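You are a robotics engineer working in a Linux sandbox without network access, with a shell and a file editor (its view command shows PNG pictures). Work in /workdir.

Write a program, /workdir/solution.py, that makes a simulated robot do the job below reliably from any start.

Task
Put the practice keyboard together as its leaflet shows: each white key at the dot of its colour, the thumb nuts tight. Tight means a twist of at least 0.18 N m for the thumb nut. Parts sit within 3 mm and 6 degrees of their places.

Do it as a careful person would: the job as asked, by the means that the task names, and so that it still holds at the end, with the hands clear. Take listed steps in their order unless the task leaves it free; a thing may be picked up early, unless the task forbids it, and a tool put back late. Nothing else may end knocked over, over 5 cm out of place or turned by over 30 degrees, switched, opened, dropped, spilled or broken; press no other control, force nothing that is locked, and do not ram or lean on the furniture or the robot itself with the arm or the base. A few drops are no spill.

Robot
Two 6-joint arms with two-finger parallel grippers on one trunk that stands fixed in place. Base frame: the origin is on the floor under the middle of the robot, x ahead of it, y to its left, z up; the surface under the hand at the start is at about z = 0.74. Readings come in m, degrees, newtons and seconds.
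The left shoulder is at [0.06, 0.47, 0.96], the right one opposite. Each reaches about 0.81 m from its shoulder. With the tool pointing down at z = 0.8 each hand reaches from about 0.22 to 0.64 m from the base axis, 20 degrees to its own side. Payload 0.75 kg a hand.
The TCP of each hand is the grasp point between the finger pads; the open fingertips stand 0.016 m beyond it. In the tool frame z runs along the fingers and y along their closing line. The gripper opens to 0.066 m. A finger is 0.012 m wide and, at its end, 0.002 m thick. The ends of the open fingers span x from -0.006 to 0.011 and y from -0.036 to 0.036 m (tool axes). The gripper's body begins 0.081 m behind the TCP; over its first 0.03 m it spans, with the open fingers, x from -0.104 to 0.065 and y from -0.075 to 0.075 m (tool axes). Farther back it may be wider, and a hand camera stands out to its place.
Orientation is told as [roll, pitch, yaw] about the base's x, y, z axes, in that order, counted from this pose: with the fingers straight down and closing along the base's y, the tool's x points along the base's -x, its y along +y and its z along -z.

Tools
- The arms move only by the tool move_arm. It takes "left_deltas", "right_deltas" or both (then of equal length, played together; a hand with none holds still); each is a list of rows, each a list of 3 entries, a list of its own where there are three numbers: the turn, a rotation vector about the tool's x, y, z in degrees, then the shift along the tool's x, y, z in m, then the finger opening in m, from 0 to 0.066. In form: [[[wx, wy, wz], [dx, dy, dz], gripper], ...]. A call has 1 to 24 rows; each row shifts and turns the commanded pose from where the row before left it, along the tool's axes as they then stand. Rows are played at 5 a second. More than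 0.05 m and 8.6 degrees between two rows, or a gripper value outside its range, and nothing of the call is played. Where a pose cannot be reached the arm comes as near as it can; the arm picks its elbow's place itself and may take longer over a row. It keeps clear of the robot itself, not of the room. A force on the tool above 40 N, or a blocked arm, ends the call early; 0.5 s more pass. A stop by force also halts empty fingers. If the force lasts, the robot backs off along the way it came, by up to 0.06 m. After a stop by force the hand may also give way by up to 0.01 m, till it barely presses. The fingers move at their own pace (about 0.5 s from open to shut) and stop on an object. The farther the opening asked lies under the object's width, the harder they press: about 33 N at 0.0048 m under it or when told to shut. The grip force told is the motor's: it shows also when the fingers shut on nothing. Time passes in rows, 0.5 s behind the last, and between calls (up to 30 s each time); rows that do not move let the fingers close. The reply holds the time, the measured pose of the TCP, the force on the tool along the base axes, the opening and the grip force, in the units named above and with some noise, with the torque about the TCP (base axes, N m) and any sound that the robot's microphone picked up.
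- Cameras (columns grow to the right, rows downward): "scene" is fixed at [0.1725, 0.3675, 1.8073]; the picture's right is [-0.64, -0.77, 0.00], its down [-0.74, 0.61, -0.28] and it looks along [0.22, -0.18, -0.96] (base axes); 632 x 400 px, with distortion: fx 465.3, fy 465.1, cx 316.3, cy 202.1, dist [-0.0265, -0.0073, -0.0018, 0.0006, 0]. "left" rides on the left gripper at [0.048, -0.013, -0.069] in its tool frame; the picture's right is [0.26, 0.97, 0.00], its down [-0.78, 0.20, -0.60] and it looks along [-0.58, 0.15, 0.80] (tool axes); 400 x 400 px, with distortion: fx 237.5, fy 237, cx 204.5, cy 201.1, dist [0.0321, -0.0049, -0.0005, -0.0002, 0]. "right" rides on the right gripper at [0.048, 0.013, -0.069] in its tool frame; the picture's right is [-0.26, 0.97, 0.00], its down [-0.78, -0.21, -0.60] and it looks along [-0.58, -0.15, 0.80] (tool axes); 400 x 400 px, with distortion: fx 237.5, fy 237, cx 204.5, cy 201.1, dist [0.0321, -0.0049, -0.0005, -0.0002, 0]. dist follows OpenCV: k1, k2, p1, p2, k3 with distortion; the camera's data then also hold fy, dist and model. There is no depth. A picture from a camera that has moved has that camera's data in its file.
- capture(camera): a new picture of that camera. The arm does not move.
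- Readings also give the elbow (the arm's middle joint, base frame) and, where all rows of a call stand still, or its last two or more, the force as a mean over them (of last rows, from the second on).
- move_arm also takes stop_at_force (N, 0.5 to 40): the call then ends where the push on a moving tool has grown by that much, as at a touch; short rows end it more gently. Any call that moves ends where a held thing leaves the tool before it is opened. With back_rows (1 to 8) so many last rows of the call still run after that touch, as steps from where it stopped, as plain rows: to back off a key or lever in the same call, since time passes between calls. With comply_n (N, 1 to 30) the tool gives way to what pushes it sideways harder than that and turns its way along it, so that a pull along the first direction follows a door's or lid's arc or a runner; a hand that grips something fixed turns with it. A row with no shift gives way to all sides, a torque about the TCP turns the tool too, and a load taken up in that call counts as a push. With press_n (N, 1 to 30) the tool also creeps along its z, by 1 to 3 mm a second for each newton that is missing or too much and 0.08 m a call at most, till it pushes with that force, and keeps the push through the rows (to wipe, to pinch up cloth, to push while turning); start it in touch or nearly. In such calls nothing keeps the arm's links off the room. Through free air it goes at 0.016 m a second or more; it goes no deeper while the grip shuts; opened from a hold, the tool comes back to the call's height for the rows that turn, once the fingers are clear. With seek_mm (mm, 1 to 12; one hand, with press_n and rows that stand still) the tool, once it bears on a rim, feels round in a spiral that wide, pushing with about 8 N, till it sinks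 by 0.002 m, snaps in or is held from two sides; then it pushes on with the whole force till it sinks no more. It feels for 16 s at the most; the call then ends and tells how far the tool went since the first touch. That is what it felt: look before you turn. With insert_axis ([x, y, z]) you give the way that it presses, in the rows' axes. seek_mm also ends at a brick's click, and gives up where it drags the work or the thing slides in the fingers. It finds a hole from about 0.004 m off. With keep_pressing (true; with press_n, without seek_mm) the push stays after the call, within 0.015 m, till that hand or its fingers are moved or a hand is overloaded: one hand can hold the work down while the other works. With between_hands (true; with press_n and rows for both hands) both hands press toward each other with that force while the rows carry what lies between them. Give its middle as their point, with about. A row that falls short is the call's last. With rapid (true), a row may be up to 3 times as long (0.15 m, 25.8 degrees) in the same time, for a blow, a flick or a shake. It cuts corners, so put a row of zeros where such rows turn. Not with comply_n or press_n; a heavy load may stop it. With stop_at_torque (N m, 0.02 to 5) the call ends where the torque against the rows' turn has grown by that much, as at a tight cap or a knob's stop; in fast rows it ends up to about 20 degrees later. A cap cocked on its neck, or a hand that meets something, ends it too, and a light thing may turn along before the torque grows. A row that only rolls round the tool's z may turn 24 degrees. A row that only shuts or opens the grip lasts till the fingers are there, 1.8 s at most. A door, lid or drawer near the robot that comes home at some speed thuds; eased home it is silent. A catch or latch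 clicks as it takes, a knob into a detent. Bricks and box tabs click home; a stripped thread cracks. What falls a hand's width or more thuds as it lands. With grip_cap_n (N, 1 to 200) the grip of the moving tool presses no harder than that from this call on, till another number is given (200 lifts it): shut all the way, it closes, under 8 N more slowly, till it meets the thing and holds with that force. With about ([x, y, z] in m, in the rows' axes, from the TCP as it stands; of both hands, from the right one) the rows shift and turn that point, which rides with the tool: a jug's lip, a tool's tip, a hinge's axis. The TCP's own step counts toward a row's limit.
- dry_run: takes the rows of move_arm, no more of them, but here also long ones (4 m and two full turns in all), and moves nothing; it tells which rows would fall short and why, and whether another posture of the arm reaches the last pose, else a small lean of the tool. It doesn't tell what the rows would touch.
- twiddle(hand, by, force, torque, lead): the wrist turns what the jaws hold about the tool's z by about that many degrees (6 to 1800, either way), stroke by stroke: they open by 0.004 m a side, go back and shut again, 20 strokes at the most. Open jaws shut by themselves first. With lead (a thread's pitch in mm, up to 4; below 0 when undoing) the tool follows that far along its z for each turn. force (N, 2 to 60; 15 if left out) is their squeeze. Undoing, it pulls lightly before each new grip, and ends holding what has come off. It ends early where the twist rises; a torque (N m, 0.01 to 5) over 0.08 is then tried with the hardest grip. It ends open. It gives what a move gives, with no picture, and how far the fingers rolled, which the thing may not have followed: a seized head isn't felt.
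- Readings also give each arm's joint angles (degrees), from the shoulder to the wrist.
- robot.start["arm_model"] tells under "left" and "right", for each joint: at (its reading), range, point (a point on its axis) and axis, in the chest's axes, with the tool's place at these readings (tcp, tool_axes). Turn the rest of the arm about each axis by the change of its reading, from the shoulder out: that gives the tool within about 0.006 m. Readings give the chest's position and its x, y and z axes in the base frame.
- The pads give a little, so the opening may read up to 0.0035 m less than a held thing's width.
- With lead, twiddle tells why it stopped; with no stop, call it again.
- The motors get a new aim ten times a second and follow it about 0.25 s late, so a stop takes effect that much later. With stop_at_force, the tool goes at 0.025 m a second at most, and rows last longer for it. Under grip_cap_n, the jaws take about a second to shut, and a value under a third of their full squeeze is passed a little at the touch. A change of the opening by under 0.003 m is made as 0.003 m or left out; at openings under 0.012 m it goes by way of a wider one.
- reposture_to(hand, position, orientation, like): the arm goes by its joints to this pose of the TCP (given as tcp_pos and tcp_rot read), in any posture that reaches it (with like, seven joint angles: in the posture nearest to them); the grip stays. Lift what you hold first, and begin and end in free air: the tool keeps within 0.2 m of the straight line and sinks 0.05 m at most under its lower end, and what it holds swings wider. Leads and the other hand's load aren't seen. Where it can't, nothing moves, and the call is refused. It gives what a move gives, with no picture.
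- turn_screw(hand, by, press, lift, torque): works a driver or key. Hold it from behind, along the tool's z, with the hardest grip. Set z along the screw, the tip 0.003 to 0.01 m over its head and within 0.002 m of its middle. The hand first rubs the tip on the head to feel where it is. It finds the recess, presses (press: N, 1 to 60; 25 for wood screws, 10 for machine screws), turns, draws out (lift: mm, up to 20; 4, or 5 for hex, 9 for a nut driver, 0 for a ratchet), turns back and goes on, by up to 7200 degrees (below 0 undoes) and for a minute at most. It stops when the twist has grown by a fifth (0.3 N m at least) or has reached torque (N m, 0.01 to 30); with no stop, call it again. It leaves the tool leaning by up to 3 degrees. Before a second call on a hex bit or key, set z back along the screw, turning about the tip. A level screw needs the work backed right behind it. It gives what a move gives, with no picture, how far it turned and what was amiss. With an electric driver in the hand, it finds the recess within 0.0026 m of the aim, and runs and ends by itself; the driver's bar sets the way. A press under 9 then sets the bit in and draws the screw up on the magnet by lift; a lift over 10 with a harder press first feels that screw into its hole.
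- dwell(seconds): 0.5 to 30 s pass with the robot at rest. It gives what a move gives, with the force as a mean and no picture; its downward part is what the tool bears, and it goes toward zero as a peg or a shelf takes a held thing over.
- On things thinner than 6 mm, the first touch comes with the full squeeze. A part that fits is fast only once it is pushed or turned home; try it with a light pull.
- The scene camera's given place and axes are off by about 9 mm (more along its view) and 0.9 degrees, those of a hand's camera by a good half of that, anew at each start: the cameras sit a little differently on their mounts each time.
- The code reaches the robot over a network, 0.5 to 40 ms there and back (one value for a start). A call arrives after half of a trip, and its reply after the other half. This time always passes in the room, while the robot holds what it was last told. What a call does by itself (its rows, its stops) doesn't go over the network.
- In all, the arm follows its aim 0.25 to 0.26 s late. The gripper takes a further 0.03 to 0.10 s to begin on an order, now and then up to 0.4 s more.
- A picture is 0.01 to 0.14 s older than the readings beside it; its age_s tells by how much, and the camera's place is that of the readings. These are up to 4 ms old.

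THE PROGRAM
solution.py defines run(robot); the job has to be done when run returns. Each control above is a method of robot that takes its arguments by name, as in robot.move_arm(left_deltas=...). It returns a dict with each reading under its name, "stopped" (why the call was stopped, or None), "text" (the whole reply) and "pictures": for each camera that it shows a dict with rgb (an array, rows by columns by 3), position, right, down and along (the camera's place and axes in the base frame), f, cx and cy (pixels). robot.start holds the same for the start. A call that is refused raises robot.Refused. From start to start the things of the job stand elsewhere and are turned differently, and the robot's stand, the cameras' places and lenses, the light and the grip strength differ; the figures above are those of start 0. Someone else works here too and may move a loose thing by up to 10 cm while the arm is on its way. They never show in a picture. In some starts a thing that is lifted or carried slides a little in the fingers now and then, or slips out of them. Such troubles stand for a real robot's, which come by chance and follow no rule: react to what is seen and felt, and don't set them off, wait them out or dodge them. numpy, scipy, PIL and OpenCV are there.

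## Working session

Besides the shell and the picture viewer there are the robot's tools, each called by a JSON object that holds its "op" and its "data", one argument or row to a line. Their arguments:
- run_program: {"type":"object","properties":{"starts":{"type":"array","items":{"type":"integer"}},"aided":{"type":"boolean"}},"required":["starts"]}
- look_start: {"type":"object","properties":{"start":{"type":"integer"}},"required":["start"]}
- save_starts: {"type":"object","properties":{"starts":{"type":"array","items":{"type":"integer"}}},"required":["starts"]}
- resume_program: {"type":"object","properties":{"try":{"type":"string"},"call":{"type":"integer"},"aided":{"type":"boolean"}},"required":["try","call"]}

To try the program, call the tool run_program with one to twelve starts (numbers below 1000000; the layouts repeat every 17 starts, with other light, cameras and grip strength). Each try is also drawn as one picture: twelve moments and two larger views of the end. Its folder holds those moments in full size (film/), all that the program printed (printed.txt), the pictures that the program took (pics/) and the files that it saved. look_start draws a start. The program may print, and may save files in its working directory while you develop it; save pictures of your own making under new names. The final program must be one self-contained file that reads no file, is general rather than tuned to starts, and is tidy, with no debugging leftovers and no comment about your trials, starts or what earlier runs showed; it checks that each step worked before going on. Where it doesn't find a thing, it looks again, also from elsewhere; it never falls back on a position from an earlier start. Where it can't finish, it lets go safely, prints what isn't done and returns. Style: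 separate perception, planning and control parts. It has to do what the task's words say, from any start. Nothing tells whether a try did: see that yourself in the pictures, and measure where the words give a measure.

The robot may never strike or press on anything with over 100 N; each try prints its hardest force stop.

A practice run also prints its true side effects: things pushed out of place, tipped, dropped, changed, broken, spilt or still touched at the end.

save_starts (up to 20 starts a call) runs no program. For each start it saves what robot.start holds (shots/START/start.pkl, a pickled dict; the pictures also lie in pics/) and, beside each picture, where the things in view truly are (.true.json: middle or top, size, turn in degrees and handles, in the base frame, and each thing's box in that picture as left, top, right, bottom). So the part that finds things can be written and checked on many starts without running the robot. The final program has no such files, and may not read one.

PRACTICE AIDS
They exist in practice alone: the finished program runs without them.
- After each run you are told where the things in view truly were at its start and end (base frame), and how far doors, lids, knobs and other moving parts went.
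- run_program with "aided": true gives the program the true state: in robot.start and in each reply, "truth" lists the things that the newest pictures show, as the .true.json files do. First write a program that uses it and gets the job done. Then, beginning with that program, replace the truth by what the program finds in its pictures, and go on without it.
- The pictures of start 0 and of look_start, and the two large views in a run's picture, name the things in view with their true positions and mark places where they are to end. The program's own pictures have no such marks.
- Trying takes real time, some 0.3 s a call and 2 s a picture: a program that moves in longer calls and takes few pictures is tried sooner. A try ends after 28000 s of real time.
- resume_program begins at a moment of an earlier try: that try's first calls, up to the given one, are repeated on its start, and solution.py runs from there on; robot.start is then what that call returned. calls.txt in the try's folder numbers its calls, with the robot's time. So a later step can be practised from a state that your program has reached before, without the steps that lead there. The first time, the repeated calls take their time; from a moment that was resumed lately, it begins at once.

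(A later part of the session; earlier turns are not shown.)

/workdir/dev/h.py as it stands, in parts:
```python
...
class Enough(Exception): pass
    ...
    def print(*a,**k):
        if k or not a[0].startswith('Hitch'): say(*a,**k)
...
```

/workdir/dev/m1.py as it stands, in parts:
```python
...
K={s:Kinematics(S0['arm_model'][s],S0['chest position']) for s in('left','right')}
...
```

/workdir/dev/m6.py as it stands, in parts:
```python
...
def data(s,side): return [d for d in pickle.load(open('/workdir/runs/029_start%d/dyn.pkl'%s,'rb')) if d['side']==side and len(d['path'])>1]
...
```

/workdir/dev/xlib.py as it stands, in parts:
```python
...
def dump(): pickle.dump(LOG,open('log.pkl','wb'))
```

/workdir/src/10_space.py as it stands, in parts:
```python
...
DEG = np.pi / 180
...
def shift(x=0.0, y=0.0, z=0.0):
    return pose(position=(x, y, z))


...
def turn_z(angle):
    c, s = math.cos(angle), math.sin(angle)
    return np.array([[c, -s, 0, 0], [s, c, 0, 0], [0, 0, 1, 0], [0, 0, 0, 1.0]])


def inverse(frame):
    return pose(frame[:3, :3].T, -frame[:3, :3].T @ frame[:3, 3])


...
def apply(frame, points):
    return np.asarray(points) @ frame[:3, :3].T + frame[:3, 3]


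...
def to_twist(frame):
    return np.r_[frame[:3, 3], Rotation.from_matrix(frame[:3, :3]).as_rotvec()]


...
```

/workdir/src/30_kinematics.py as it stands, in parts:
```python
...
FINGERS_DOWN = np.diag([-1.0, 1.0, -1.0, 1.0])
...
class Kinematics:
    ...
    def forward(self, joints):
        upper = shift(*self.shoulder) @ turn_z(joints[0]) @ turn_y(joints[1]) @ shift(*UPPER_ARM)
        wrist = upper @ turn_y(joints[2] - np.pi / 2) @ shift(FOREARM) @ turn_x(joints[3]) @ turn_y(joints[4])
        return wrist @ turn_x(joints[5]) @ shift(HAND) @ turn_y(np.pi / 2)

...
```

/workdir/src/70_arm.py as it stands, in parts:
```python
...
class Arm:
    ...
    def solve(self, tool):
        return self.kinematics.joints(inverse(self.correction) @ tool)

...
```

```bash
cd /workdir && cat src/48_bench.py src/75_look.py
```

```text
class Bench:
    """What is known about the things on the table."""

    def __init__(self):
        self.bed, self.loose, self.fitted = None, [], []
        self.mat, self.tight = None, []

    @property
    def level(self):
        """The height of the mat."""
        return self.bed.pose[2, 3] if self.bed else TABLE + MAT_THICKNESS

    @property
    def things(self):
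        return [self.bed] * bool(self.bed) + self.fitted + self.loose

    def apart_from(self, *parts):
        return [thing for thing in self.things if thing not in parts]

    def named(self, name):
        return [part for part in self.loose if part.name == name]

    def missing(self):
        names = [step.name for step in STEPS]
        for part in self.fitted + self.loose:
            names.remove(part.name)
        return names

    def admit(self, part):
        """Takes in a part that was found, if one of its name is missing and nothing else is in its place."""
        if part.name in self.missing() and not any(overlap(part, other) for other in self.things):
            self.loose.append(part)

    def outline_mat(self, views):
        """Finds the mat's four corners."""
        top = TopView(views, self.level, self.things)
        blue = cv2.morphologyEx(np.uint8(top.odds["mat"] > 0.5), cv2.MORPH_OPEN, np.ones((4, 4), np.uint8))
        covered = blue.copy()
        for thing in self.things:
            cells = (apply(thing.pose, thing.shape.corners)[:, 1::-1] - top.CORNER[::-1]) / top.CELL
            cv2.polylines(covered, [cv2.convexHull(np.int32(cells))], True, 1, 12)
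        labels = cv2.connectedComponents(covered)[1]
        corner = np.int32((apply(self.bed.pose, self.bed.shape.corners[0])[:2] - top.CORNER) / top.CELL)
        cells = np.argwhere((labels == labels[tuple(corner)]) & (blue > 0))
        cells = cells * top.CELL + top.CORNER if len(cells) > 999 else apply(self.bed.pose, self.bed.shape.corners)[:, :2]
        self.mat = cv2.boxPoints(cv2.minAreaRect(np.float32(cells)))

    def inside_mat(self, points):
        """How far points lie inside the mat's edge."""
        inward = unit(self.mat.mean(0) - (self.mat + np.roll(self.mat, 1, 0)) / 2)
        return (points[..., :2] @ inward.T - (self.mat * inward).sum(1)).min(-1)

    def floor(self, point):
        """The height of the mat or of the bare table at a point."""
        return self.level - MAT_THICKNESS * (self.inside_mat(point) < -6)

    def on_offer(self, places):
        """How believable it is, from 0 to 1, that a part has its middle at these places."""
        outside = np.maximum(-self.inside_mat(places), 0)
        return np.where((outside < 190) & (places[:, 0] > 190), 1 - outside / 700, 0)


# ======================================================================
# Control: looking around
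# ======================================================================

class Trouble(Exception):
    """A step didn't work out as it should."""


class Lookout:
    """Takes the hands to where they are needed, one at a time, and keeps the bench up to date from their cameras."""

    def __init__(self, arms, bench):
        self.arms, self.bench = arms, bench

    def park(self, arm):
        if np.abs(arm.joints - arm.parked).max() > 8 * DEG:
            arm.travel(arm.parked, self.bench.level + HIGH_ENOUGH)

    def send(self, arm, joints):
        """Takes one arm to a posture, with the other out of its way."""
        for other in self.arms:
            if other is not arm:
                self.park(other)
        if joints is None or not arm.travel(joints, self.bench.level + HIGH_ENOUGH):
            raise Trouble(f"the {arm.side} arm did not get through")

    def look_at(self, arm, target, distances, used=()):
        """A view of a target from a good place; None if the arm has none, or has its hand full."""
        directions = [unit(target - view.pose[:3, 3]) for view in used]
        joints, _ = best_vantage(arm.kinematics, arm.joints, np.array(target), self.bench.level, distances, directions)
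        if joints is None or arm.held:
            return None
        arm.opening = WIDE_OPEN
        self.send(arm, joints)
        return arm.picture()

    def look_over(self, place, count, distance):
        """Up to so many views of a place from different sides, by the nearest empty hand that can take them."""
        views = []
        for arm in sorted(self.arms, key=lambda arm: np.linalg.norm(arm.kinematics.shoulder - place)):
            while len(views) < count and (view := self.look_at(arm, place, (distance, distance + 50), views)):
                views.append(view)
        return views

    def scan(self, arm, offset=0):
        """Views of the arm's half of the table."""
        side = np.sign(arm.kinematics.shoulder[1])
        rows = [(x, side * (y - offset), self.bench.level)
                for k, y in enumerate((560, 400, 230, 60)[int(side < 0):]) for x in (320, 510)[::(-1) ** k]]
        return [view for view in (self.look_at(arm, target, (270,)) for target in rows) if view]

    def survey(self):
        """Finds the bed, learns each arm's errors from many looks at it, and finds the parts."""
        bench, views, locked = self.bench, [], []
        for arm in self.arms:
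            views += self.scan(arm)
        for arm in self.arms[::-1]:
            views += self._study_bed(arm, views, locked)
        for view in views:
            view.pose = view.pose if view in locked else view.kinematics.camera(view.joints)
            view.hide_fingers(WIDE_OPEN, 9)
        bench.outline_mat(views)
        find_parts(views, bench)
        self._refine(views)
        find_parts(views, bench)

    def _first_lock(self, views):
        """One of these views that shows the bed well, set in the bed's world."""
        for view in sorted(views, key=lambda view: -surface_odds(view)[..., SURFACES.index("walnut")].sum())[:6]:
            view.hide_fingers(WIDE_OPEN, 16)
            bed = find_bed(view, self.bench.level)
            if bed:
                self.bench.bed = self.bench.bed or bed
                view.pose = self.bench.bed.pose @ inverse(bed.pose) @ view.pose
                return view
        return None

    def _study_bed(self, arm, earlier, locked):
        """Takes varied views of the bed and calibrates the arm on them. Adds those that show the bed to `locked`."""
        bench, side = self.bench, np.sign(arm.kinematics.shoulder[1])
        for other in [None] + self.arms:
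            if not bench.bed:
                self._first_lock(self.scan(other, 85) if other else earlier)
        if not bench.bed:
            raise Trouble("the key bed is nowhere to be seen")
        target = apply(bench.bed.pose, (-25, 0, BED_TOP))
        target[1] = side * max(side * target[1] + 25, -50)
        views = []
        for joints in varied_vantages(arm.kinematics, [target], bench.level, 8)[::-1 if arm.joints[5] > 0 else 1]:
            self.send(arm, joints)
            views.append(arm.picture())
        waiting = [view for view in views + earlier if view.kinematics is arm.kinematics]
        own = [self._first_lock(waiting)]
        if own[0] is None:
            raise Trouble(f"the {arm.side} camera does not find the key bed")
        waiting.remove(own[0])
        arm.gain /= colour_excess(own, bench.bed)
        calibrate(locked + own, [bench.bed])
        while waiting:
            view = min(waiting, key=lambda view: min(np.abs(view.joints - known.joints).sum() for known in own))
            waiting.remove(view)
            view.pose = arm.kinematics.camera(view.joints)
            view.hide_fingers(WIDE_OPEN, 16)
            if lock(view, [bench.bed], 10 if len(own) < 4 else 5, 4):
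                own.append(view)
                if len(own) < 5:
                    calibrate(locked + own, [bench.bed])
        locked += own
        calibrate(locked, [bench.bed])
        arm.gain /= colour_excess(own, bench.bed)
        trace("calibrated", arm.side, len(own), arm.kinematics.errors.round(2), arm.gain.round(2))
        return views

    def _refine(self, views):
        """Calibrates once more, with the parts that lie flat on the mat as further landmarks."""
        bench = self.bench
        flat = [part for part in bench.loose if part.pose[2, 2] > 0.997 and abs(apply(part.pose, part.shape.middle * (1, 0, 0))[2] - bench.level) < 4]
        for part in flat:
            middle = part.shape.middle * (1, 1, 0)
            part.pose = shift(*part.middle[:2], bench.level) @ turn_z(heading(part.pose)) @ shift(*-middle)
        landmarks = [bench.bed] + flat
        for reach in (6, 3):
            calibrate(views, landmarks, reach)
        for view in views:
            view.hide_fingers(WIDE_OPEN)
        trace("refined", [arm.kinematics.errors.round(2) for arm in self.arms], np.std([slack(v).moved / [1, 1, 1, DEG, DEG, DEG] for v in views], 0).round(2))

    def check_bed(self):
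        """Finds out where the bed is now. Returns a view of it, or None."""
        for aside in (0, -90, 90):
            for view in self.look_over(apply(self.bench.bed.pose, (-15, aside, KEY_SEAT)), 1, 270):
                found = follow_bed(view, self.bench)
                trace_view(view, [self.bench.bed] + self.bench.fitted, "check_bed %s %s" % (found, brief(self.bench.bed.pose)))
                if found:
                    return view
        return None

    def check_place(self, place):
        """Looks closely at the loose parts around a place."""
        views = self.look_over(np.r_[place[:2], self.bench.level + 10], 3, 220)
        review(views, self.bench)
        for view in views:
            trace_view(view, self.bench.loose, "check_place %s" % self.bench.missing())

    def find_missing(self):
        """Searches the bed and the whole table for as long as a part is missing."""
        if self.bench.missing():
            self.check_place(self.bench.bed.middle)
        for offset, arm in itertools.product((85, 0), self.arms):
            if self.bench.missing():
                views = self.scan(arm, offset)
                review(views, self.bench)
                for view in views:
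                    trace_view(view, self.bench.loose, "find_missing %s" % self.bench.missing())

    def astray(self, view):
        """The fitted parts that a view of the bed does not show in their seats."""
        bench, found = self.bench, []
        for part in bench.fitted:
            seen = Part(part.name, part.pose)
            if clearest_views([view], seen, 1, least=0.4):
                rating = rate([view], seen, bench.apart_from(part), (7, 3), resting([seen], 1.0, 0.8, lift=1.5, tilt=0.5))
                trace("astray?", part.name, round(rating, 2), round(misfit(seen, part.pose), 1))
                if rating < 0.35 or misfit(seen, part.pose) > 4:
                    found.append(part)
        return found

    def sight_part(self, arm, part):
        """Looks at a loose part from where the hand is. Returns whether it lies about where it was believed to."""
        view, others = arm.picture(), self.bench.apart_from(part)
        freedom = resting([part], 12, 5, lift=1.5, tilt=0.3)
        rating = rate([view], part, others, (12, 6, 3), freedom)
        trace_view(view, [part], "part %s %.2f %s" % (part.name, rating, freedom.moved[:3].round(1)))
        return rating > LIKELY

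    def sight_offer(self, taker, giver):
        """Measures, from one hand, where the other holds its part."""
        view, part = taker.picture(), giver.held
        points = hand_points(round(giver.width))[0]
        for portion in (points[:, 2] < -60, (points[:, 2] > -75) & (points[:, 1] > 0), (points[:, 2] > -75) & (points[:, 1] < 0)):
            view.blank(view.free, apply(giver.tool, points[portion]), 5)
        rating = rate([view], part, [], (12, 6, 3), Freedom([part], giver.tool, (3, 3, 3, 0.8, 2, 0.8)))
        trace_view(view, [part], "offer %.2f %s" % (rating, brief(inverse(giver.tool @ giver.hold) @ part.pose)))
        if rating < 0.3:
            raise Trouble(f"the {part.name} has slipped")

    def fit_load(self, arm, view, holds=()):
        """Tries ways in which the part may sit in the fingers, and keeps the best. Returns whether any of them fits."""
        part, pad, best = arm.held, shift(PAD_MIDDLE, 0, 10), (0.0, arm.hold)
        slides = [pad @ shift(x, 0, z) @ turn_y(pitch * DEG) @ inverse(pad) @ arm.hold
                  for x, z in ((0, 0), (0, 5), (7, 0), (-7, 0)) for pitch in (0, -6, 6, -13, 13, -21, 21)]
        for hold in [arm.hold, *holds, *slides[1:]]:
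            part.pose = arm.tool @ hold
            support = fit_edges([view], [part], [in_hand(part, arm.tool, 1.5)], reaches=(12, 6, 3), spacing=4)[part]
            rating = support.share * support.count / (support.count + 4) + 0.06 * (hold is arm.hold)
            best = max(best, (rating, inverse(arm.tool) @ part.pose), key=lambda entry: entry[0])
            if rating > 0.76:
                break
        trace("load", part.name, round(best[0], 2), brief(best[1] @ inverse(arm.hold)), arm.width)
        arm.hold = best[1]
        part.pose = arm.tool @ arm.hold
        trace_view(view, [part], "load")
        return best[0] > 0.45

    def sight_load(self, arm, holds=()):
        """Measures how the part sits in the fingers."""
        if not arm.holding or not self.fit_load(arm, arm.picture(), holds):
            raise Trouble(f"the {arm.held.name} has slipped")

    def sight_bed(self, arm, first=False):
        """Measures where the hand and its load are over the bed."""
        part, bench = arm.held, self.bench
        if not arm.holding:
            raise Trouble(f"the {part.name} has slipped")
        view = arm.picture()
        if not self.fit_load(arm, view):
            raise Trouble(f"the {part.name} has slipped")
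        camera, load = slack(view), in_hand(part, arm.tool, 0.5)
        camera.members.append(part)
        # Once the keys hide the bed, they stand in for it, each with the play that it has on its pins.
        stand_ins = [Part(other.name, other.pose) for other in bench.fitted if part.kind not in ("key", "sharp")]
        landmarks = [bench.bed] + stand_ins
        freedoms = [camera, load] + [resting([other], 0.7, 0.4, 0.3, 0.4) for other in stand_ins]
        freedoms.append(resting(landmarks + bench.fitted, 1.5 if first else 0.6, 0.4 if first else 0.2, 1e-3, 1e-4))
        support = fit_edges([view], landmarks + [part], freedoms, [] if stand_ins else bench.fitted,
                            (12, 6, 3) if first else (5, 3), spacing=6 if stand_ins else 4)
        found = pooled([support[landmark] for landmark in landmarks])
        trace_view(view, [bench.bed, part] + (stand_ins or bench.fitted), "bed %.2f %d all %.2f %d load %.2f %d %s" % (*support[bench.bed], *found, *support[part], (camera.moved / [1, 1, 1, DEG, DEG, DEG]).round(1)))
        if found.share < (0.5 if first else 0.25):
            raise Trouble("the key bed is not where it was")
        arm.trust(view)
        arm.hold = inverse(arm.tool) @ part.pose

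    def sight_seated(self, arm, part, seat):
        """Measures a part that was let go over its seat. Returns how far it is off the seat; infinite if it isn't seen."""
        view, bench = arm.picture(), self.bench
        others = [other for other in bench.fitted if other is not part]
        fit_edges([view], [bench.bed], [slack(view)], others + [part], (6, 3))
        middle, rated = shift(*part.shape.middle), []
        for lift, pitch in ((0, 0), (6, 0), (12, 0), (18, 0), (9, 5), (9, -5), (25, 0), (25, 5), (20, -12)):
            part.pose = bench.bed.pose @ shift(z=lift) @ seat @ middle @ turn_y(pitch * DEG) @ inverse(middle)
            rating = rate([view], part, [bench.bed] + others, (7, 3), resting([part], 1.0, 0.8, lift=2.5, tilt=1.0))
            rated.append((rating, part.pose))
            if rating > SURE:
                break
        rating, part.pose = max(rated, key=lambda entry: entry[0])
        trace_view(view, [bench.bed] + others + [part], "seated %.2f %s" % (rating, brief(inverse(bench.bed.pose @ seat @ middle) @ part.pose @ middle)))
        return misfit(part, bench.bed.pose @ seat) if rating > 0.45 else np.inf

    def sight_nut(self, arm, nut):
        """Measures where the hand is over a nut on its stud, and how high the nut is."""
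        view, things = arm.picture(), [self.bench.bed] + self.bench.fitted
        on_stud = inverse(self.bench.bed.pose) @ nut.pose
        freedoms = [slack(view), resting(things, 1.5, 0.4, 1e-3, 1e-4), resting([nut], 0.3, 0.1, lift=2, tilt=0.3)]
        support = fit_edges([view], things, freedoms, reaches=(12, 6, 3), spacing=6)
        trace_view(view, things, "nut %.2f all %.2f %s" % (support[nut].share, pooled(support.values()).share, brief(inverse(self.bench.bed.pose) @ nut.pose)))
        if support[nut].share > 0.6:
            on_stud[2, 3] = nut.pose[2, 3] - self.bench.level
        nut.pose = self.bench.bed.pose @ on_stud
        if support[nut].share <= 0.6:
            raise Trouble("the nut is not where it was")
        arm.trust(view)
```

```bash
cd /workdir && cat dev/h.py dev/x8.py dev/full.sh dev/rs.sh dev/f.sh dev/ed.py; cat dev/lib.py
```

```text
# ---------------- development harness
import pickle,time,traceback
np.set_printoptions(precision=2,suppress=True,linewidth=220)
exec(open('/workdir/dev/draw.py').read())
class Counted:
    n=0;hitches=0;clock=0;views=0
    def __init__(s,r): s.r=r;s.start=r.start;s.Refused=r.Refused
    def __getattr__(s,k):
        def f(**a):
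            if time.time()-T0>60*globals().get('LIMIT',20) or os.path.exists('/tmp/stop'): trace('TIME LIMIT');raise Enough
            Counted.n+=1;d=getattr(s.r,k)(**a);Counted.clock=d.get('clock',Counted.clock)
            odd=[l for l in d['text'].split('\n') if any(w in l.lower() for w in('sound','heard','thud','click','stop','reach','left the','slip','crack')) and 'so far' not in l]
            if k!='capture' and (odd or d.get('stopped')): trace('  !',k,d.get('stopped'),' / '.join(odd)[:400])
            return d
        return f
def trace(*a):
    Counted.hitches+=a[0]=='HITCH'
    with open('trace.txt','a') as f: print('%d %.0fs'%(Counted.n,Counted.clock),*a,file=f)
def trace_view(view,bodies,tag):
    Counted.views+=1;trace('v%d'%Counted.views,tag)
    with open('views.pkl','ab') as f: pickle.dump(dict(n=Counted.views,tag=tag,png=cv2.imencode('.png',view.rgb)[1],free=np.packbits(view.free),v={k:getattr(view,k) for k in('gain','joints','focal','centre','distortion','pose')},kin=dict(view.kinematics.__dict__),bodies=[(b.name,b.pose) for b in bodies]),f)
def save_state(arms,bench,tag):
    trace('STATE',tag,'real %.0f cpu %.0f rss %.0f'%(time.time()-T0,time.process_time(),resource.getrusage(0).ru_maxrss/1e3))
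    pickle.dump(dict(arms=[(a.kinematics.__dict__,{k:getattr(a,k) for k in('gain','command','opening','last_opening','joints','width')}) for a in arms],bed=bench.bed.pose,mat=bench.mat,loose=[(p.name,p.pose) for p in bench.loose],fitted=[(p.name,p.pose) for p in bench.fitted],tight=len(bench.tight)),open('state_%d.pkl'%Counted.n,'wb'))
def load_state(robot,path):
    D=pickle.load(open('/workdir/runs/'+path,'rb'));Counted.n=int(path.split('_')[-1][:-4]);robot.start=pickle.load(open('/workdir/shots/0/start.pkl','rb'))
    job=Assembly(robot);b=job.bench
    for a,(k,d) in zip(job.arms,D['arms']): a.kinematics.__dict__.update(k);a.__dict__.update(d);a.command=a.command-d.get('offset',0)
    b.bed=Part('bed',D['bed']);b.mat=D['mat'];b.loose=[Part(*p) for p in D['loose']];b.fitted=[Part(*p) for p in D['fitted']];b.tight=b.fitted[15:15+D.get('tight',0)]
    return job
import resource
T0=time.time();_run=run
class Enough(Exception): pass
def _saving(f):
    def g(s,step):
        save_state(s.arms,s.bench,f.__name__+' '+step.name)
        done=len(s.bench.fitted)+len(s.bench.tight)
        if done>getattr(Counted,'done',-1): Counted.done=done;Counted.hitches=0
        if done>=globals().get('UPTO',99) or Counted.hitches>=globals().get('HITCHES',4): print('dev stop at',step.name);raise Enough
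        return f(s,step)
    g.__name__=f.__name__;return g
Assembly.fit=_saving(Assembly.fit);Assembly.tighten=_saving(Assembly.tighten)
def run(robot):
    global print
    robot=Counted(robot);say=__builtins__['print'] if isinstance(__builtins__,dict) else __builtins__.print
    def print(*a,**k):
        if k or not a[0].startswith('Hitch'): say(*a,**k)
    try:
        if 'STATE' in globals(): job=load_state(robot,STATE);job.work();job.attempt(job.inspect);job.finish()
        else: _run(robot)
    except Enough: pass
    except Exception: trace('CRASH',traceback.format_exc());print(traceback.format_exc()[-500:])
    trace('END','real %.0f cpu %.0f'%(time.time()-T0,time.process_time()))
_follow=Arm.follow
def _logged_follow(s,path,touching=False,**o):
    q0=s.joints.copy();ok=_follow(s,path,touching,**o)
    with open('moves.txt','a') as f: print(Counted.n,s.side[0],len(path),'T'*touching,ok,'q',(s.joints/DEG).round(),'dq',((path[-1]-(path[-2] if len(path)>1 else q0))/DEG).round(2),'err',((s.joints-path[-1])/DEG).round(2),'miss',(s.kinematics.forward(path[-1])-s.kinematics.forward(s.joints))[:3,3].round(1),s.reply[s.side+'_ft_force'],s.reply[s.side+'_wrist_torque'],round(s.width,1),file=f)
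    with open('moves.pkl','ab') as f: pickle.dump((Counted.n,s.side,ok,touching,s.held and s.held.name,q0,path[-2] if len(path)>1 else q0,path[-1],s.command,s.joints,len(path)),f)
    return ok
Arm.follow=_logged_follow
#!/bin/bash
# full.sh UPTO LIMIT_MINUTES [HITCHES]: builds solution.py with the harness for whole tries
cd /workdir; echo "UPTO=$1;LIMIT=$2;HITCHES=${3:-4}" > /tmp/st.py && ./mk.sh dev/h.py /tmp/st.py; date
#!/bin/bash
# rs.sh RUNDIR CALL UPTO LIMIT_MINUTES [driver]: builds solution.py to resume
cd /workdir; ls runs/$1/state_$2.pkl && echo "STATE='$1/state_$2.pkl';UPTO=$3;LIMIT=$4" > /tmp/st.py && ./mk.sh dev/h.py /tmp/st.py dev/${5:-x8}.py; date
#!/bin/bash
# f.sh RUN_startS from to [extra exclude regex]: short trace
W=${W:-105} /workdir/dev/tr.sh $1 $2 $3 | grep -vE "check_place|find_missing| load [a-z]| bed 0|   step${4:+|$4}"; echo ...
import glob
def F(f): return f if '/' in f else glob.glob('/workdir/src/%s*.py'%f)[0]
def sub(f,a,b):
    f=F(f);s=open(f).read();assert a in s,(f,a);open(f,'w').write(s.replace(a,b,1))
def span(f,a,z,b):
    f=F(f);s=open(f).read();i=s.index(a);j=s.index(z,i+1) if z else len(s);open(f,'w').write(s[:i]+b+s[j:])
def add(f,b): open(F(f),'a').write(b)
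# loads the program's sections + drawing helpers for offline work
import os; os.environ['OPENBLAS_NUM_THREADS']='1'
import sys,glob,json,time,pickle; sys.path.insert(0,'/workdir/dev')
from v import sheet,load
for f in sorted(glob.glob('/workdir/src/*.py')): exec(compile(open(f).read(),f,'exec'))
np.set_printoptions(precision=2,suppress=True,linewidth=200)
exec(open('/workdir/dev/draw.py').read())
def survey_data(run):
    D=load(run)
    class R: start=D['start']
    A={s:Arm(R,s) for s in('left','right')};V=[]
    for e in D['log']:
        v=View(e['p'],A[e['side']].kinematics,e['q'],A[e['side']].gain);v.hide_fingers(66,16);v.tag=e['tag'];v.side=e['side'];V.append(v)
    return A,V
def truth(s): return json.load(open(f'/workdir/shots/{s%17}/pics/000_scene.true.json'))['things']
VERB=int(os.environ.get('VERB',0))
def trace(*a):
    if VERB: print(*a)
def compare(parts,s):
    T=truth(s);out=[]
    for p in parts:
        c=[t for t in T if p.name in t['name'].split()]
        if not c: out.append(f'{p.name}{p.middle.round()}');continue
        t=min(c,key=lambda t:np.linalg.norm(np.array(t['centre'])*1000-p.middle));d=p.middle-np.array(t['centre'])*1000
        out.append('%s %.0f,%.0f,%.0f/%.0f'%(p.name,*d,wrap(heading(p.pose)-(t['yaw']+90*(p.name!='rail'))*DEG)/DEG)+('' if p.pose[2,2]>.998 else ' T%.0f'%np.degrees(np.arccos(p.pose[2,2]))))
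    print(len(parts),'; '.join(out))
def surveyed(s):
    A,V=survey_data(f'006_start{s}');(A['left'].gain[:],A['right'].gain[:]),el,er,C,P=pickle.load(open(f'/tmp/s1_{s}.pkl','rb'));A['left'].kinematics.errors=el;A['right'].kinematics.errors=er
    for v,(T,l) in zip(V,C): v.pose=T;v.locked=l;v.hide_fingers(66)
    return A,V,[Part(*p) for p in P]
PAL=np.array([(120,120,120),(40,70,130),(120,60,20),(230,190,110),(255,255,255),(0,0,0),(0,200,0),(255,0,0),(255,255,0)],float)
def topimg(top): return (np.einsum('kij,kc->ijc',np.array([top.odds[n] for n in SURFACES]),PAL)+60*~top.seen[...,None]).astype(np.uint8)
def logged(run):
    out={}
    with open(glob.glob(f'/workdir/runs/{run}*/views.pkl')[0] if '_' not in run else f'/workdir/runs/{run}/views.pkl','rb') as f:
        while True:
            try: d=pickle.load(f)
            except EOFError: return out
            out[d['n']]=d
def revive(d):
    v=View.__new__(View);v.__dict__.update(d['v']);v.rgb=cv2.imdecode(d['png'],1);v.free=np.unpackbits(d['free']).reshape(400,400)
    v.kinematics=Kinematics.__new__(Kinematics);v.kinematics.__dict__.update(d['kin']);return v,[Part(*b) for b in d['bodies']]
```

```bash
cd /workdir && cat dev/m6.py | head -20; grep STATE runs/028_start20/trace.txt; grep -c capture runs/028_start20/calls.txt; wc -l runs/028_start20/calls.txt
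```

```text
from m1 import *
from pl import *
ims=[]
def data(s,side): return [d for d in pickle.load(open('/workdir/runs/029_start%d/dyn.pkl'%s,'rb')) if d['side']==side and len(d['path'])>1]
def gl(q):
    sl=q[1]+q[2]-np.pi/2;return .8*np.sin(q[1]+.2)+.45*np.cos(sl)+.1*np.cos(sl+q[4])
if __name__=='__main__':
 for s,side in((19,'left'),(20,'right'),(24,'left')):
    D=data(s,side);k=K[side];print(sum(not d['ok'] for d in D))
    L=np.array([d['cmd']-d['q'] for d in D])/DEG;Q=np.array([d['q'] for d in D]);S=np.array([d['path'][-1]-d['path'][-2] for d in D])/DEG;n=np.arange(len(D));G=np.array([gl(q) for q in Q]);tr=np.array([d['tag'] in('travel','park') for d in D])
    sets=lambda x,j:[(x[m],L[m,j]) for m in((S[:,j]>.03)&~tr,(S[:,j]<-.03)&~tr,(abs(S[:,j])<=.03)&~tr,tr)]
    ims+=[scatter(sets(n,0),'%d j0 lead vs n'%s,320,220),scatter(sets(G,1),'j1 vs load',320,220),scatter(sets(Q[:,2]/DEG,2),'j2 vs q2',320,220),scatter(sets(n,4),'j4 vs n',320,220)]
 grid(ims,4)
64 107s STATE fit do real 150 cpu 30 rss 181
85 168s STATE fit do real 217 cpu 33 rss 199
133 232s STATE fit re real 351 cpu 35 rss 199
171 281s STATE fit mi real 426 cpu 37 rss 199
211 335s STATE fit fa real 508 cpu 39 rss 199
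248 386s STATE fit sol real 593 cpu 41 rss 199
294 458s STATE fit sol real 685 cpu 48 rss 199
359 548s STATE fit sol real 821 cpu 55 rss 199
425 650s STATE fit sol real 1040 cpu 62 rss 199
471 717s STATE fit la real 1215 cpu 64 rss 199
489 752s STATE fit la real 1266 cpu 66 rss 199
523 798s STATE fit si real 1349 cpu 67 rss 199
544 842s STATE fit si real 1400 cpu 69 rss 199
578 889s STATE fit sharp real 1495 cpu 70 rss 199
612 936s STATE fit sharp real 1594 cpu 72 rss 199
654 991s STATE fit sharp real 1719 cpu 75 rss 199
697 1045s STATE fit sharp real 1845 cpu 77 rss 199
733 1092s STATE fit sharp real 1949 cpu 79 rss 199
762 1126s STATE fit cheek real 2024 cpu 80 rss 199
782 1161s STATE fit cheek real 2078 cpu 82 rss 199
823 1225s STATE fit cheek real 2206 cpu 85 rss 199
859 1280s STATE fit rail real 2348 cpu 88 rss 208
892 1330s STATE fit nut real 2468 cpu 92 rss 242
910 1365s STATE fit nut real 2521 cpu 96 rss 242
940 1407s STATE tighten nut real 2609 cpu 98 rss 242
972 1470s STATE tighten nut real 2719 cpu 103 rss 242
244
1004 runs/028_start20/calls.txt
```

```bash
cd /workdir/dev && cat > m8.py <<'E'
from m6 import *
def levers(k,q):
    h=lambda q:apply(k.forward(q),(0,0,-100))[2]
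    return np.array([h(q)-h(q+d) for d in 1e-3*np.eye(6)])/(1,.5,.3,.1,.1,1)-(0,1,1,0,0,0)
def feats(k,q,s):
    g=levers(k,q);a=min(1/np.sin((q[2]-11.2*DEG)/2),6)-2;one=np.ones(6)
    return np.c_[one,g,a*one,s,s*g]
def direction(d): return np.clip((d['path'][-1]-d['path'][-2])/(.05*DEG),-1,1)
def aimJ(k,q,piv):
    T=k.forward(q);J=np.array([to_twist(inverse(piv)@k.forward(q+d)@inverse(T)@piv) for d in 1e-4*np.eye(6)]).T/1e-4
    return np.linalg.inv(J)*(1,1,1,DEG,DEG,DEG)/DEG
from scipy.linalg import block_diag
SETS=[]
for s in(19,20,24):
    for side in('left','right'):
        D=data(s,side);k=K[side];T0=k.forward(D[0]['q0']);piv=shift(*T0[:3,3])
        D=[d for d in D if d['q'][2]>34*DEG]
        X=np.array([feats(k,d['path'][-1],direction(d)) for d in D]);A=np.array([aimJ(k,d['q'],piv) for d in D]);L=np.array([d['cmd']-d['q'] for d in D])/DEG
        tr=np.array([d['tag'] in('travel','park','') for d in D]);SETS.append((s,side,D,k,X,A,L,tr,T0))
N=np.array([.07,.22,.35,.27,.28,.24]);nf=5
# pooled fit with per-set aim error and per-set deviations
cols=6*nf+len(SETS)*(6*nf+6);H=[];y=[]
for i,(s,side,D,k,X,A,L,tr,T0) in enumerate(SETS):
    for x,a,l,t in zip(X,A,L,tr):
        B=block_diag(*x);h=np.zeros((6,cols));h[:,:6*nf]=B;o=6*nf+i*(6*nf+6);h[:,o:o+6*nf]=B;h[:,o+6*nf:o+6*nf+6]=a;w=1/N/(1+2*t);H.append(h*w[:,None]);y.append(l*w)
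H=np.vstack(H);y=np.concatenate(y);P=np.r_[np.ones(6*nf)*1,np.tile(np.r_[np.ones(6*nf)*.1,5,5,5,1,1,1],len(SETS))]
W=np.linalg.solve(H.T@H+np.diag(1/P**2),H.T@y);print(W[:6*nf].reshape(6,nf));own=W[6*nf:].reshape(len(SETS),-1);print(own[:,:6*nf].std(0).reshape(6,nf))
for S,w in zip(SETS,own): print(S[:2],'aim err',w[-6:],'start rot',Rotation.from_matrix((S[8]@FINGERS_DOWN)[:3,:3]).as_rotvec()/DEG,S[8][:3,3])
r=(y-H@W).reshape(-1,6)*N;tr=np.concatenate([S[7] for S in SETS]);print('glide',r[~tr].std(0),'travel',3*r[tr].mean(0),3*r[tr].std(0))
pickle.dump(W[:6*nf].reshape(6,nf),open('/tmp/usual.pkl','wb'))
E
python3 m8.py
```

```text
[[-0.01  0.   -0.    0.19  0.  ]
 [-1.44 -1.67  0.07  1.19  0.89]
 [-0.29 -0.06 -0.06  0.35 -0.1 ]
 [ 0.07 -0.4   0.    0.13 -0.01]
 [-0.07 -0.16  0.04  0.2   0.06]
 [-0.03  0.    0.01  0.18  0.  ]]
[[0.   0.   0.01 0.02 0.  ]
 [0.07 0.05 0.02 0.07 0.03]
 [0.04 0.02 0.03 0.02 0.02]
 [0.03 0.03 0.   0.01 0.04]
 [0.02 0.04 0.02 0.02 0.05]
 [0.03 0.   0.02 0.02 0.  ]]
(19, 'left') aim err [-0.12  0.11 -6.75  0.85  0.82 -0.02] start rot [ 0.6  0.4 -0.1] [ 321.2  150.8 1034. ]
(19, 'right') aim err [ 0.32  0.8  -6.91 -0.98  0.51  0.03] start rot [-0.5  0.3  0.1] [ 268.7 -108.5 1064.9]
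(20, 'left') aim err [  0.51  -0.88 -11.57   1.32   0.72  -0.06] start rot [ 0.7  0.4 -0.1] [ 289.9   10.1 1044.3]
(20, 'right') aim err [ 0.84  0.4  -6.02 -0.54  0.88  0.01] start rot [-0.4  0.5  0.1] [ 375.7 -294.4 1089.9]
(24, 'left') aim err [ 0.52 -0.54 -8.3   1.02  0.69 -0.01] start rot [ 0.6  0.3 -0.1] [ 282.7   66.4 1055.6]
(24, 'right') aim err [ 0.64  0.94 -7.82 -0.99  0.51 -0.05] start rot [-0.5  0.3  0. ] [ 262.2 -124.7 1072. ]
glide [0.06 0.2  0.35 0.13 0.27 0.18] travel [-0.02 -0.1   0.19 -0.   -0.1  -0.  ] [0.1  0.23 0.36 0.12 0.25 0.19]
```

```bash
cd /workdir/dev && cat > m9.py <<'E'
from m6 import *
from scipy.linalg import block_diag
def levers(k,q):
    h=lambda q:apply(k.forward(q),(0,0,-100))[2]
    return np.array([h(q)-h(q+d) for d in 1e-3*np.eye(6)])/(1,.5,.3,.1,.1,1)
def aimJ(k,q,piv):
    T=k.forward(q);J=np.array([to_twist(inverse(piv)@k.forward(q+d)@inverse(T)@piv) for d in 1e-4*np.eye(6)]).T/1e-4
    return np.linalg.inv(J)*(1,1,1,DEG,DEG,DEG)/DEG
def direction(d): return np.clip((d['path'][-1]-d['path'][-2])/(.05*DEG),-1,1)
def dir2(d): return np.tanh((d['path'][-1]-d['path'][max(-4,-len(d['path']))])/(.3*DEG))
def dir3(d): return np.tanh((d['path'][-1]-d['path'][-2])/(.1*DEG))
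N=np.array([.07,.22,.35,.14,.28,.19])
for name,F,dr in(('g s sg',lambda g,a,s:[g,s,s*abs(g)],direction),('1 g a s sg',lambda g,a,s:[g*0+1,g,a,s,s*abs(g)],direction),('g a s sg sa',lambda g,a,s:[g,a,s,s*abs(g),s*a],direction),('g s sg d2',lambda g,a,s:[g,s,s*abs(g)],dir2),('g s sg d3',lambda g,a,s:[g,s,s*abs(g)],dir3)):
  SETS=[]
  for s in(19,20,24):
    for side in('left','right'):
        D=data(s,side);k=K[side];T0=k.forward(D[0]['q0']);piv=shift(*T0[:3,3])
        D=[d for d in D if d['q'][2]>34*DEG]
        X=np.array([np.array(F(levers(k,d['path'][-1]),np.ones(6)*(1/np.sin((d['path'][-1][2]-11.2*DEG)/2)-2),dr(d))).T for d in D]);A=np.array([aimJ(k,d['q'],piv) for d in D]);L=np.array([d['cmd']-d['q'] for d in D])/DEG
        SETS.append((s,side,D,k,X,A,L))
  nf=X.shape[2];cols=6*nf+len(SETS)*(6*nf+6);H=[];y=[]
  for i,(s,side,D,k,X,A,L) in enumerate(SETS):
    for x,a,l in zip(X,A,L):
        B=block_diag(*x);h=np.zeros((6,cols));h[:,:6*nf]=B;o=6*nf+i*(6*nf+6);h[:,o:o+6*nf]=B;h[:,o+6*nf:o+6*nf+6]=a;w=1/N;H.append(h*w[:,None]);y.append(l*w)
  H=np.vstack(H);y=np.concatenate(y);P=np.r_[np.ones(6*nf)*.5,np.tile(np.r_[np.ones(6*nf)*.08,8,8,8,1,1,1],len(SETS))]
  W=np.linalg.solve(H.T@H+np.diag(1/P**2),H.T@y);print(name);print(W[:6*nf].reshape(6,nf).T);own=W[6*nf:].reshape(len(SETS),-1)
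  r=(y-H@W).reshape(-1,6)*N;DD=[(d,S[3]) for S in SETS for d in S[2]]
  E=np.array([turn_z(-d['q'][0])[:3,:3]@((k.forward(d['q']+x*DEG)-k.forward(d['q']))@(0,0,16,1))[:3] for (d,k),x in zip(DD,r)]);tag=np.array([d['tag'] for d,k in DD]);q2=np.array([d['q'][2] for d,k in DD])/DEG
  print(' res',r.std(0),'rtz far',E[q2<55].std(0),'near',E[q2>=55].std(0),'auto',np.array([np.corrcoef(E[tag=='ramp',j],E[np.roll(tag=='ramp',1),j])[0,1] for j in range(3)]))
  if nf==3 and dr is direction:
    print(own[:,-6:].mean(0))
    for t in('travel','glide','ramp','ramp2','up'): print('  ',t,E[tag==t].mean(0),E[tag==t].std(0))
E
python3 m9.py
```

```text
g s sg
[[ 0.   -1.51 -0.26 -0.39 -0.16  0.  ]
 [ 0.16  0.33  0.38  0.14  0.23  0.18]
 [ 0.    0.85 -0.04 -0.03 -0.23  0.  ]]
 res [0.06 0.2  0.35 0.13 0.27 0.18] rtz far [0.71 0.64 1.93] near [0.73 0.53 0.95] auto [0.14 0.55 0.26]
[ 0.62  0.05 -8.55  0.16  0.7  -0.02]
   travel [-0.2  -0.09  0.06] [0.85 0.71 1.29]
   glide [-0.14  0.01 -0.45] [0.68 0.61 1.26]
   ramp [ 0.08 -0.02 -0.06] [0.69 0.58 1.45]
   ramp2 [ 0.11 -0.01  0.03] [0.7  0.52 1.44]
   up [0.32 0.02 0.37] [0.63 0.5  1.19]
1 g a s sg
[[-0.01  0.07 -0.16  0.03 -0.05 -0.01]
 [ 0.   -1.56 -0.11 -0.41 -0.18  0.  ]
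 [ 0.    0.04 -0.04  0.    0.02  0.  ]
 [ 0.16  0.36  0.36  0.14  0.22  0.19]
 [ 0.    0.82 -0.02 -0.03 -0.23  0.  ]]
 res [0.06 0.2  0.35 0.13 0.27 0.18] rtz far [0.7  0.63 1.85] near [0.73 0.52 0.97] auto [0.15 0.55 0.19]
g a s sg sa
[[ 0.   -1.5  -0.31 -0.4  -0.21  0.  ]
 [ 0.    0.03  0.02  0.   -0.03 -0.  ]
 [ 0.16  0.49  0.14  0.14  0.24  0.18]
 [ 0.    0.68  0.26 -0.03 -0.1   0.  ]
 [ 0.01  0.04 -0.12  0.01 -0.08  0.01]]
 res [0.06 0.2  0.34 0.12 0.27 0.18] rtz far [0.7  0.63 2.  ] near [0.68 0.52 0.93] auto [0.13 0.55 0.23]
g s sg d2
[[ 0.   -1.37 -0.24 -0.4  -0.17  0.  ]
 [ 0.17  0.06  0.48  0.16  0.24  0.22]
 [ 0.    1.31 -0.09  0.04 -0.23  0.  ]]
 res [0.07 0.38 0.35 0.13 0.27 0.18] rtz far [0.85 0.68 4.15] near [0.9  0.57 2.62] auto [0.13 0.56 0.43]
g s sg d3
[[ 0.   -1.35 -0.23 -0.41 -0.17  0.  ]
 [ 0.19 -0.15  0.47  0.18  0.24  0.22]
 [ 0.    1.55 -0.08 -0.02 -0.23  0.  ]]
 res [0.07 0.31 0.35 0.13 0.27 0.18] rtz far [0.76 0.68 3.19] near [0.78 0.57 1.93] auto [0.14 0.56 0.38]
```

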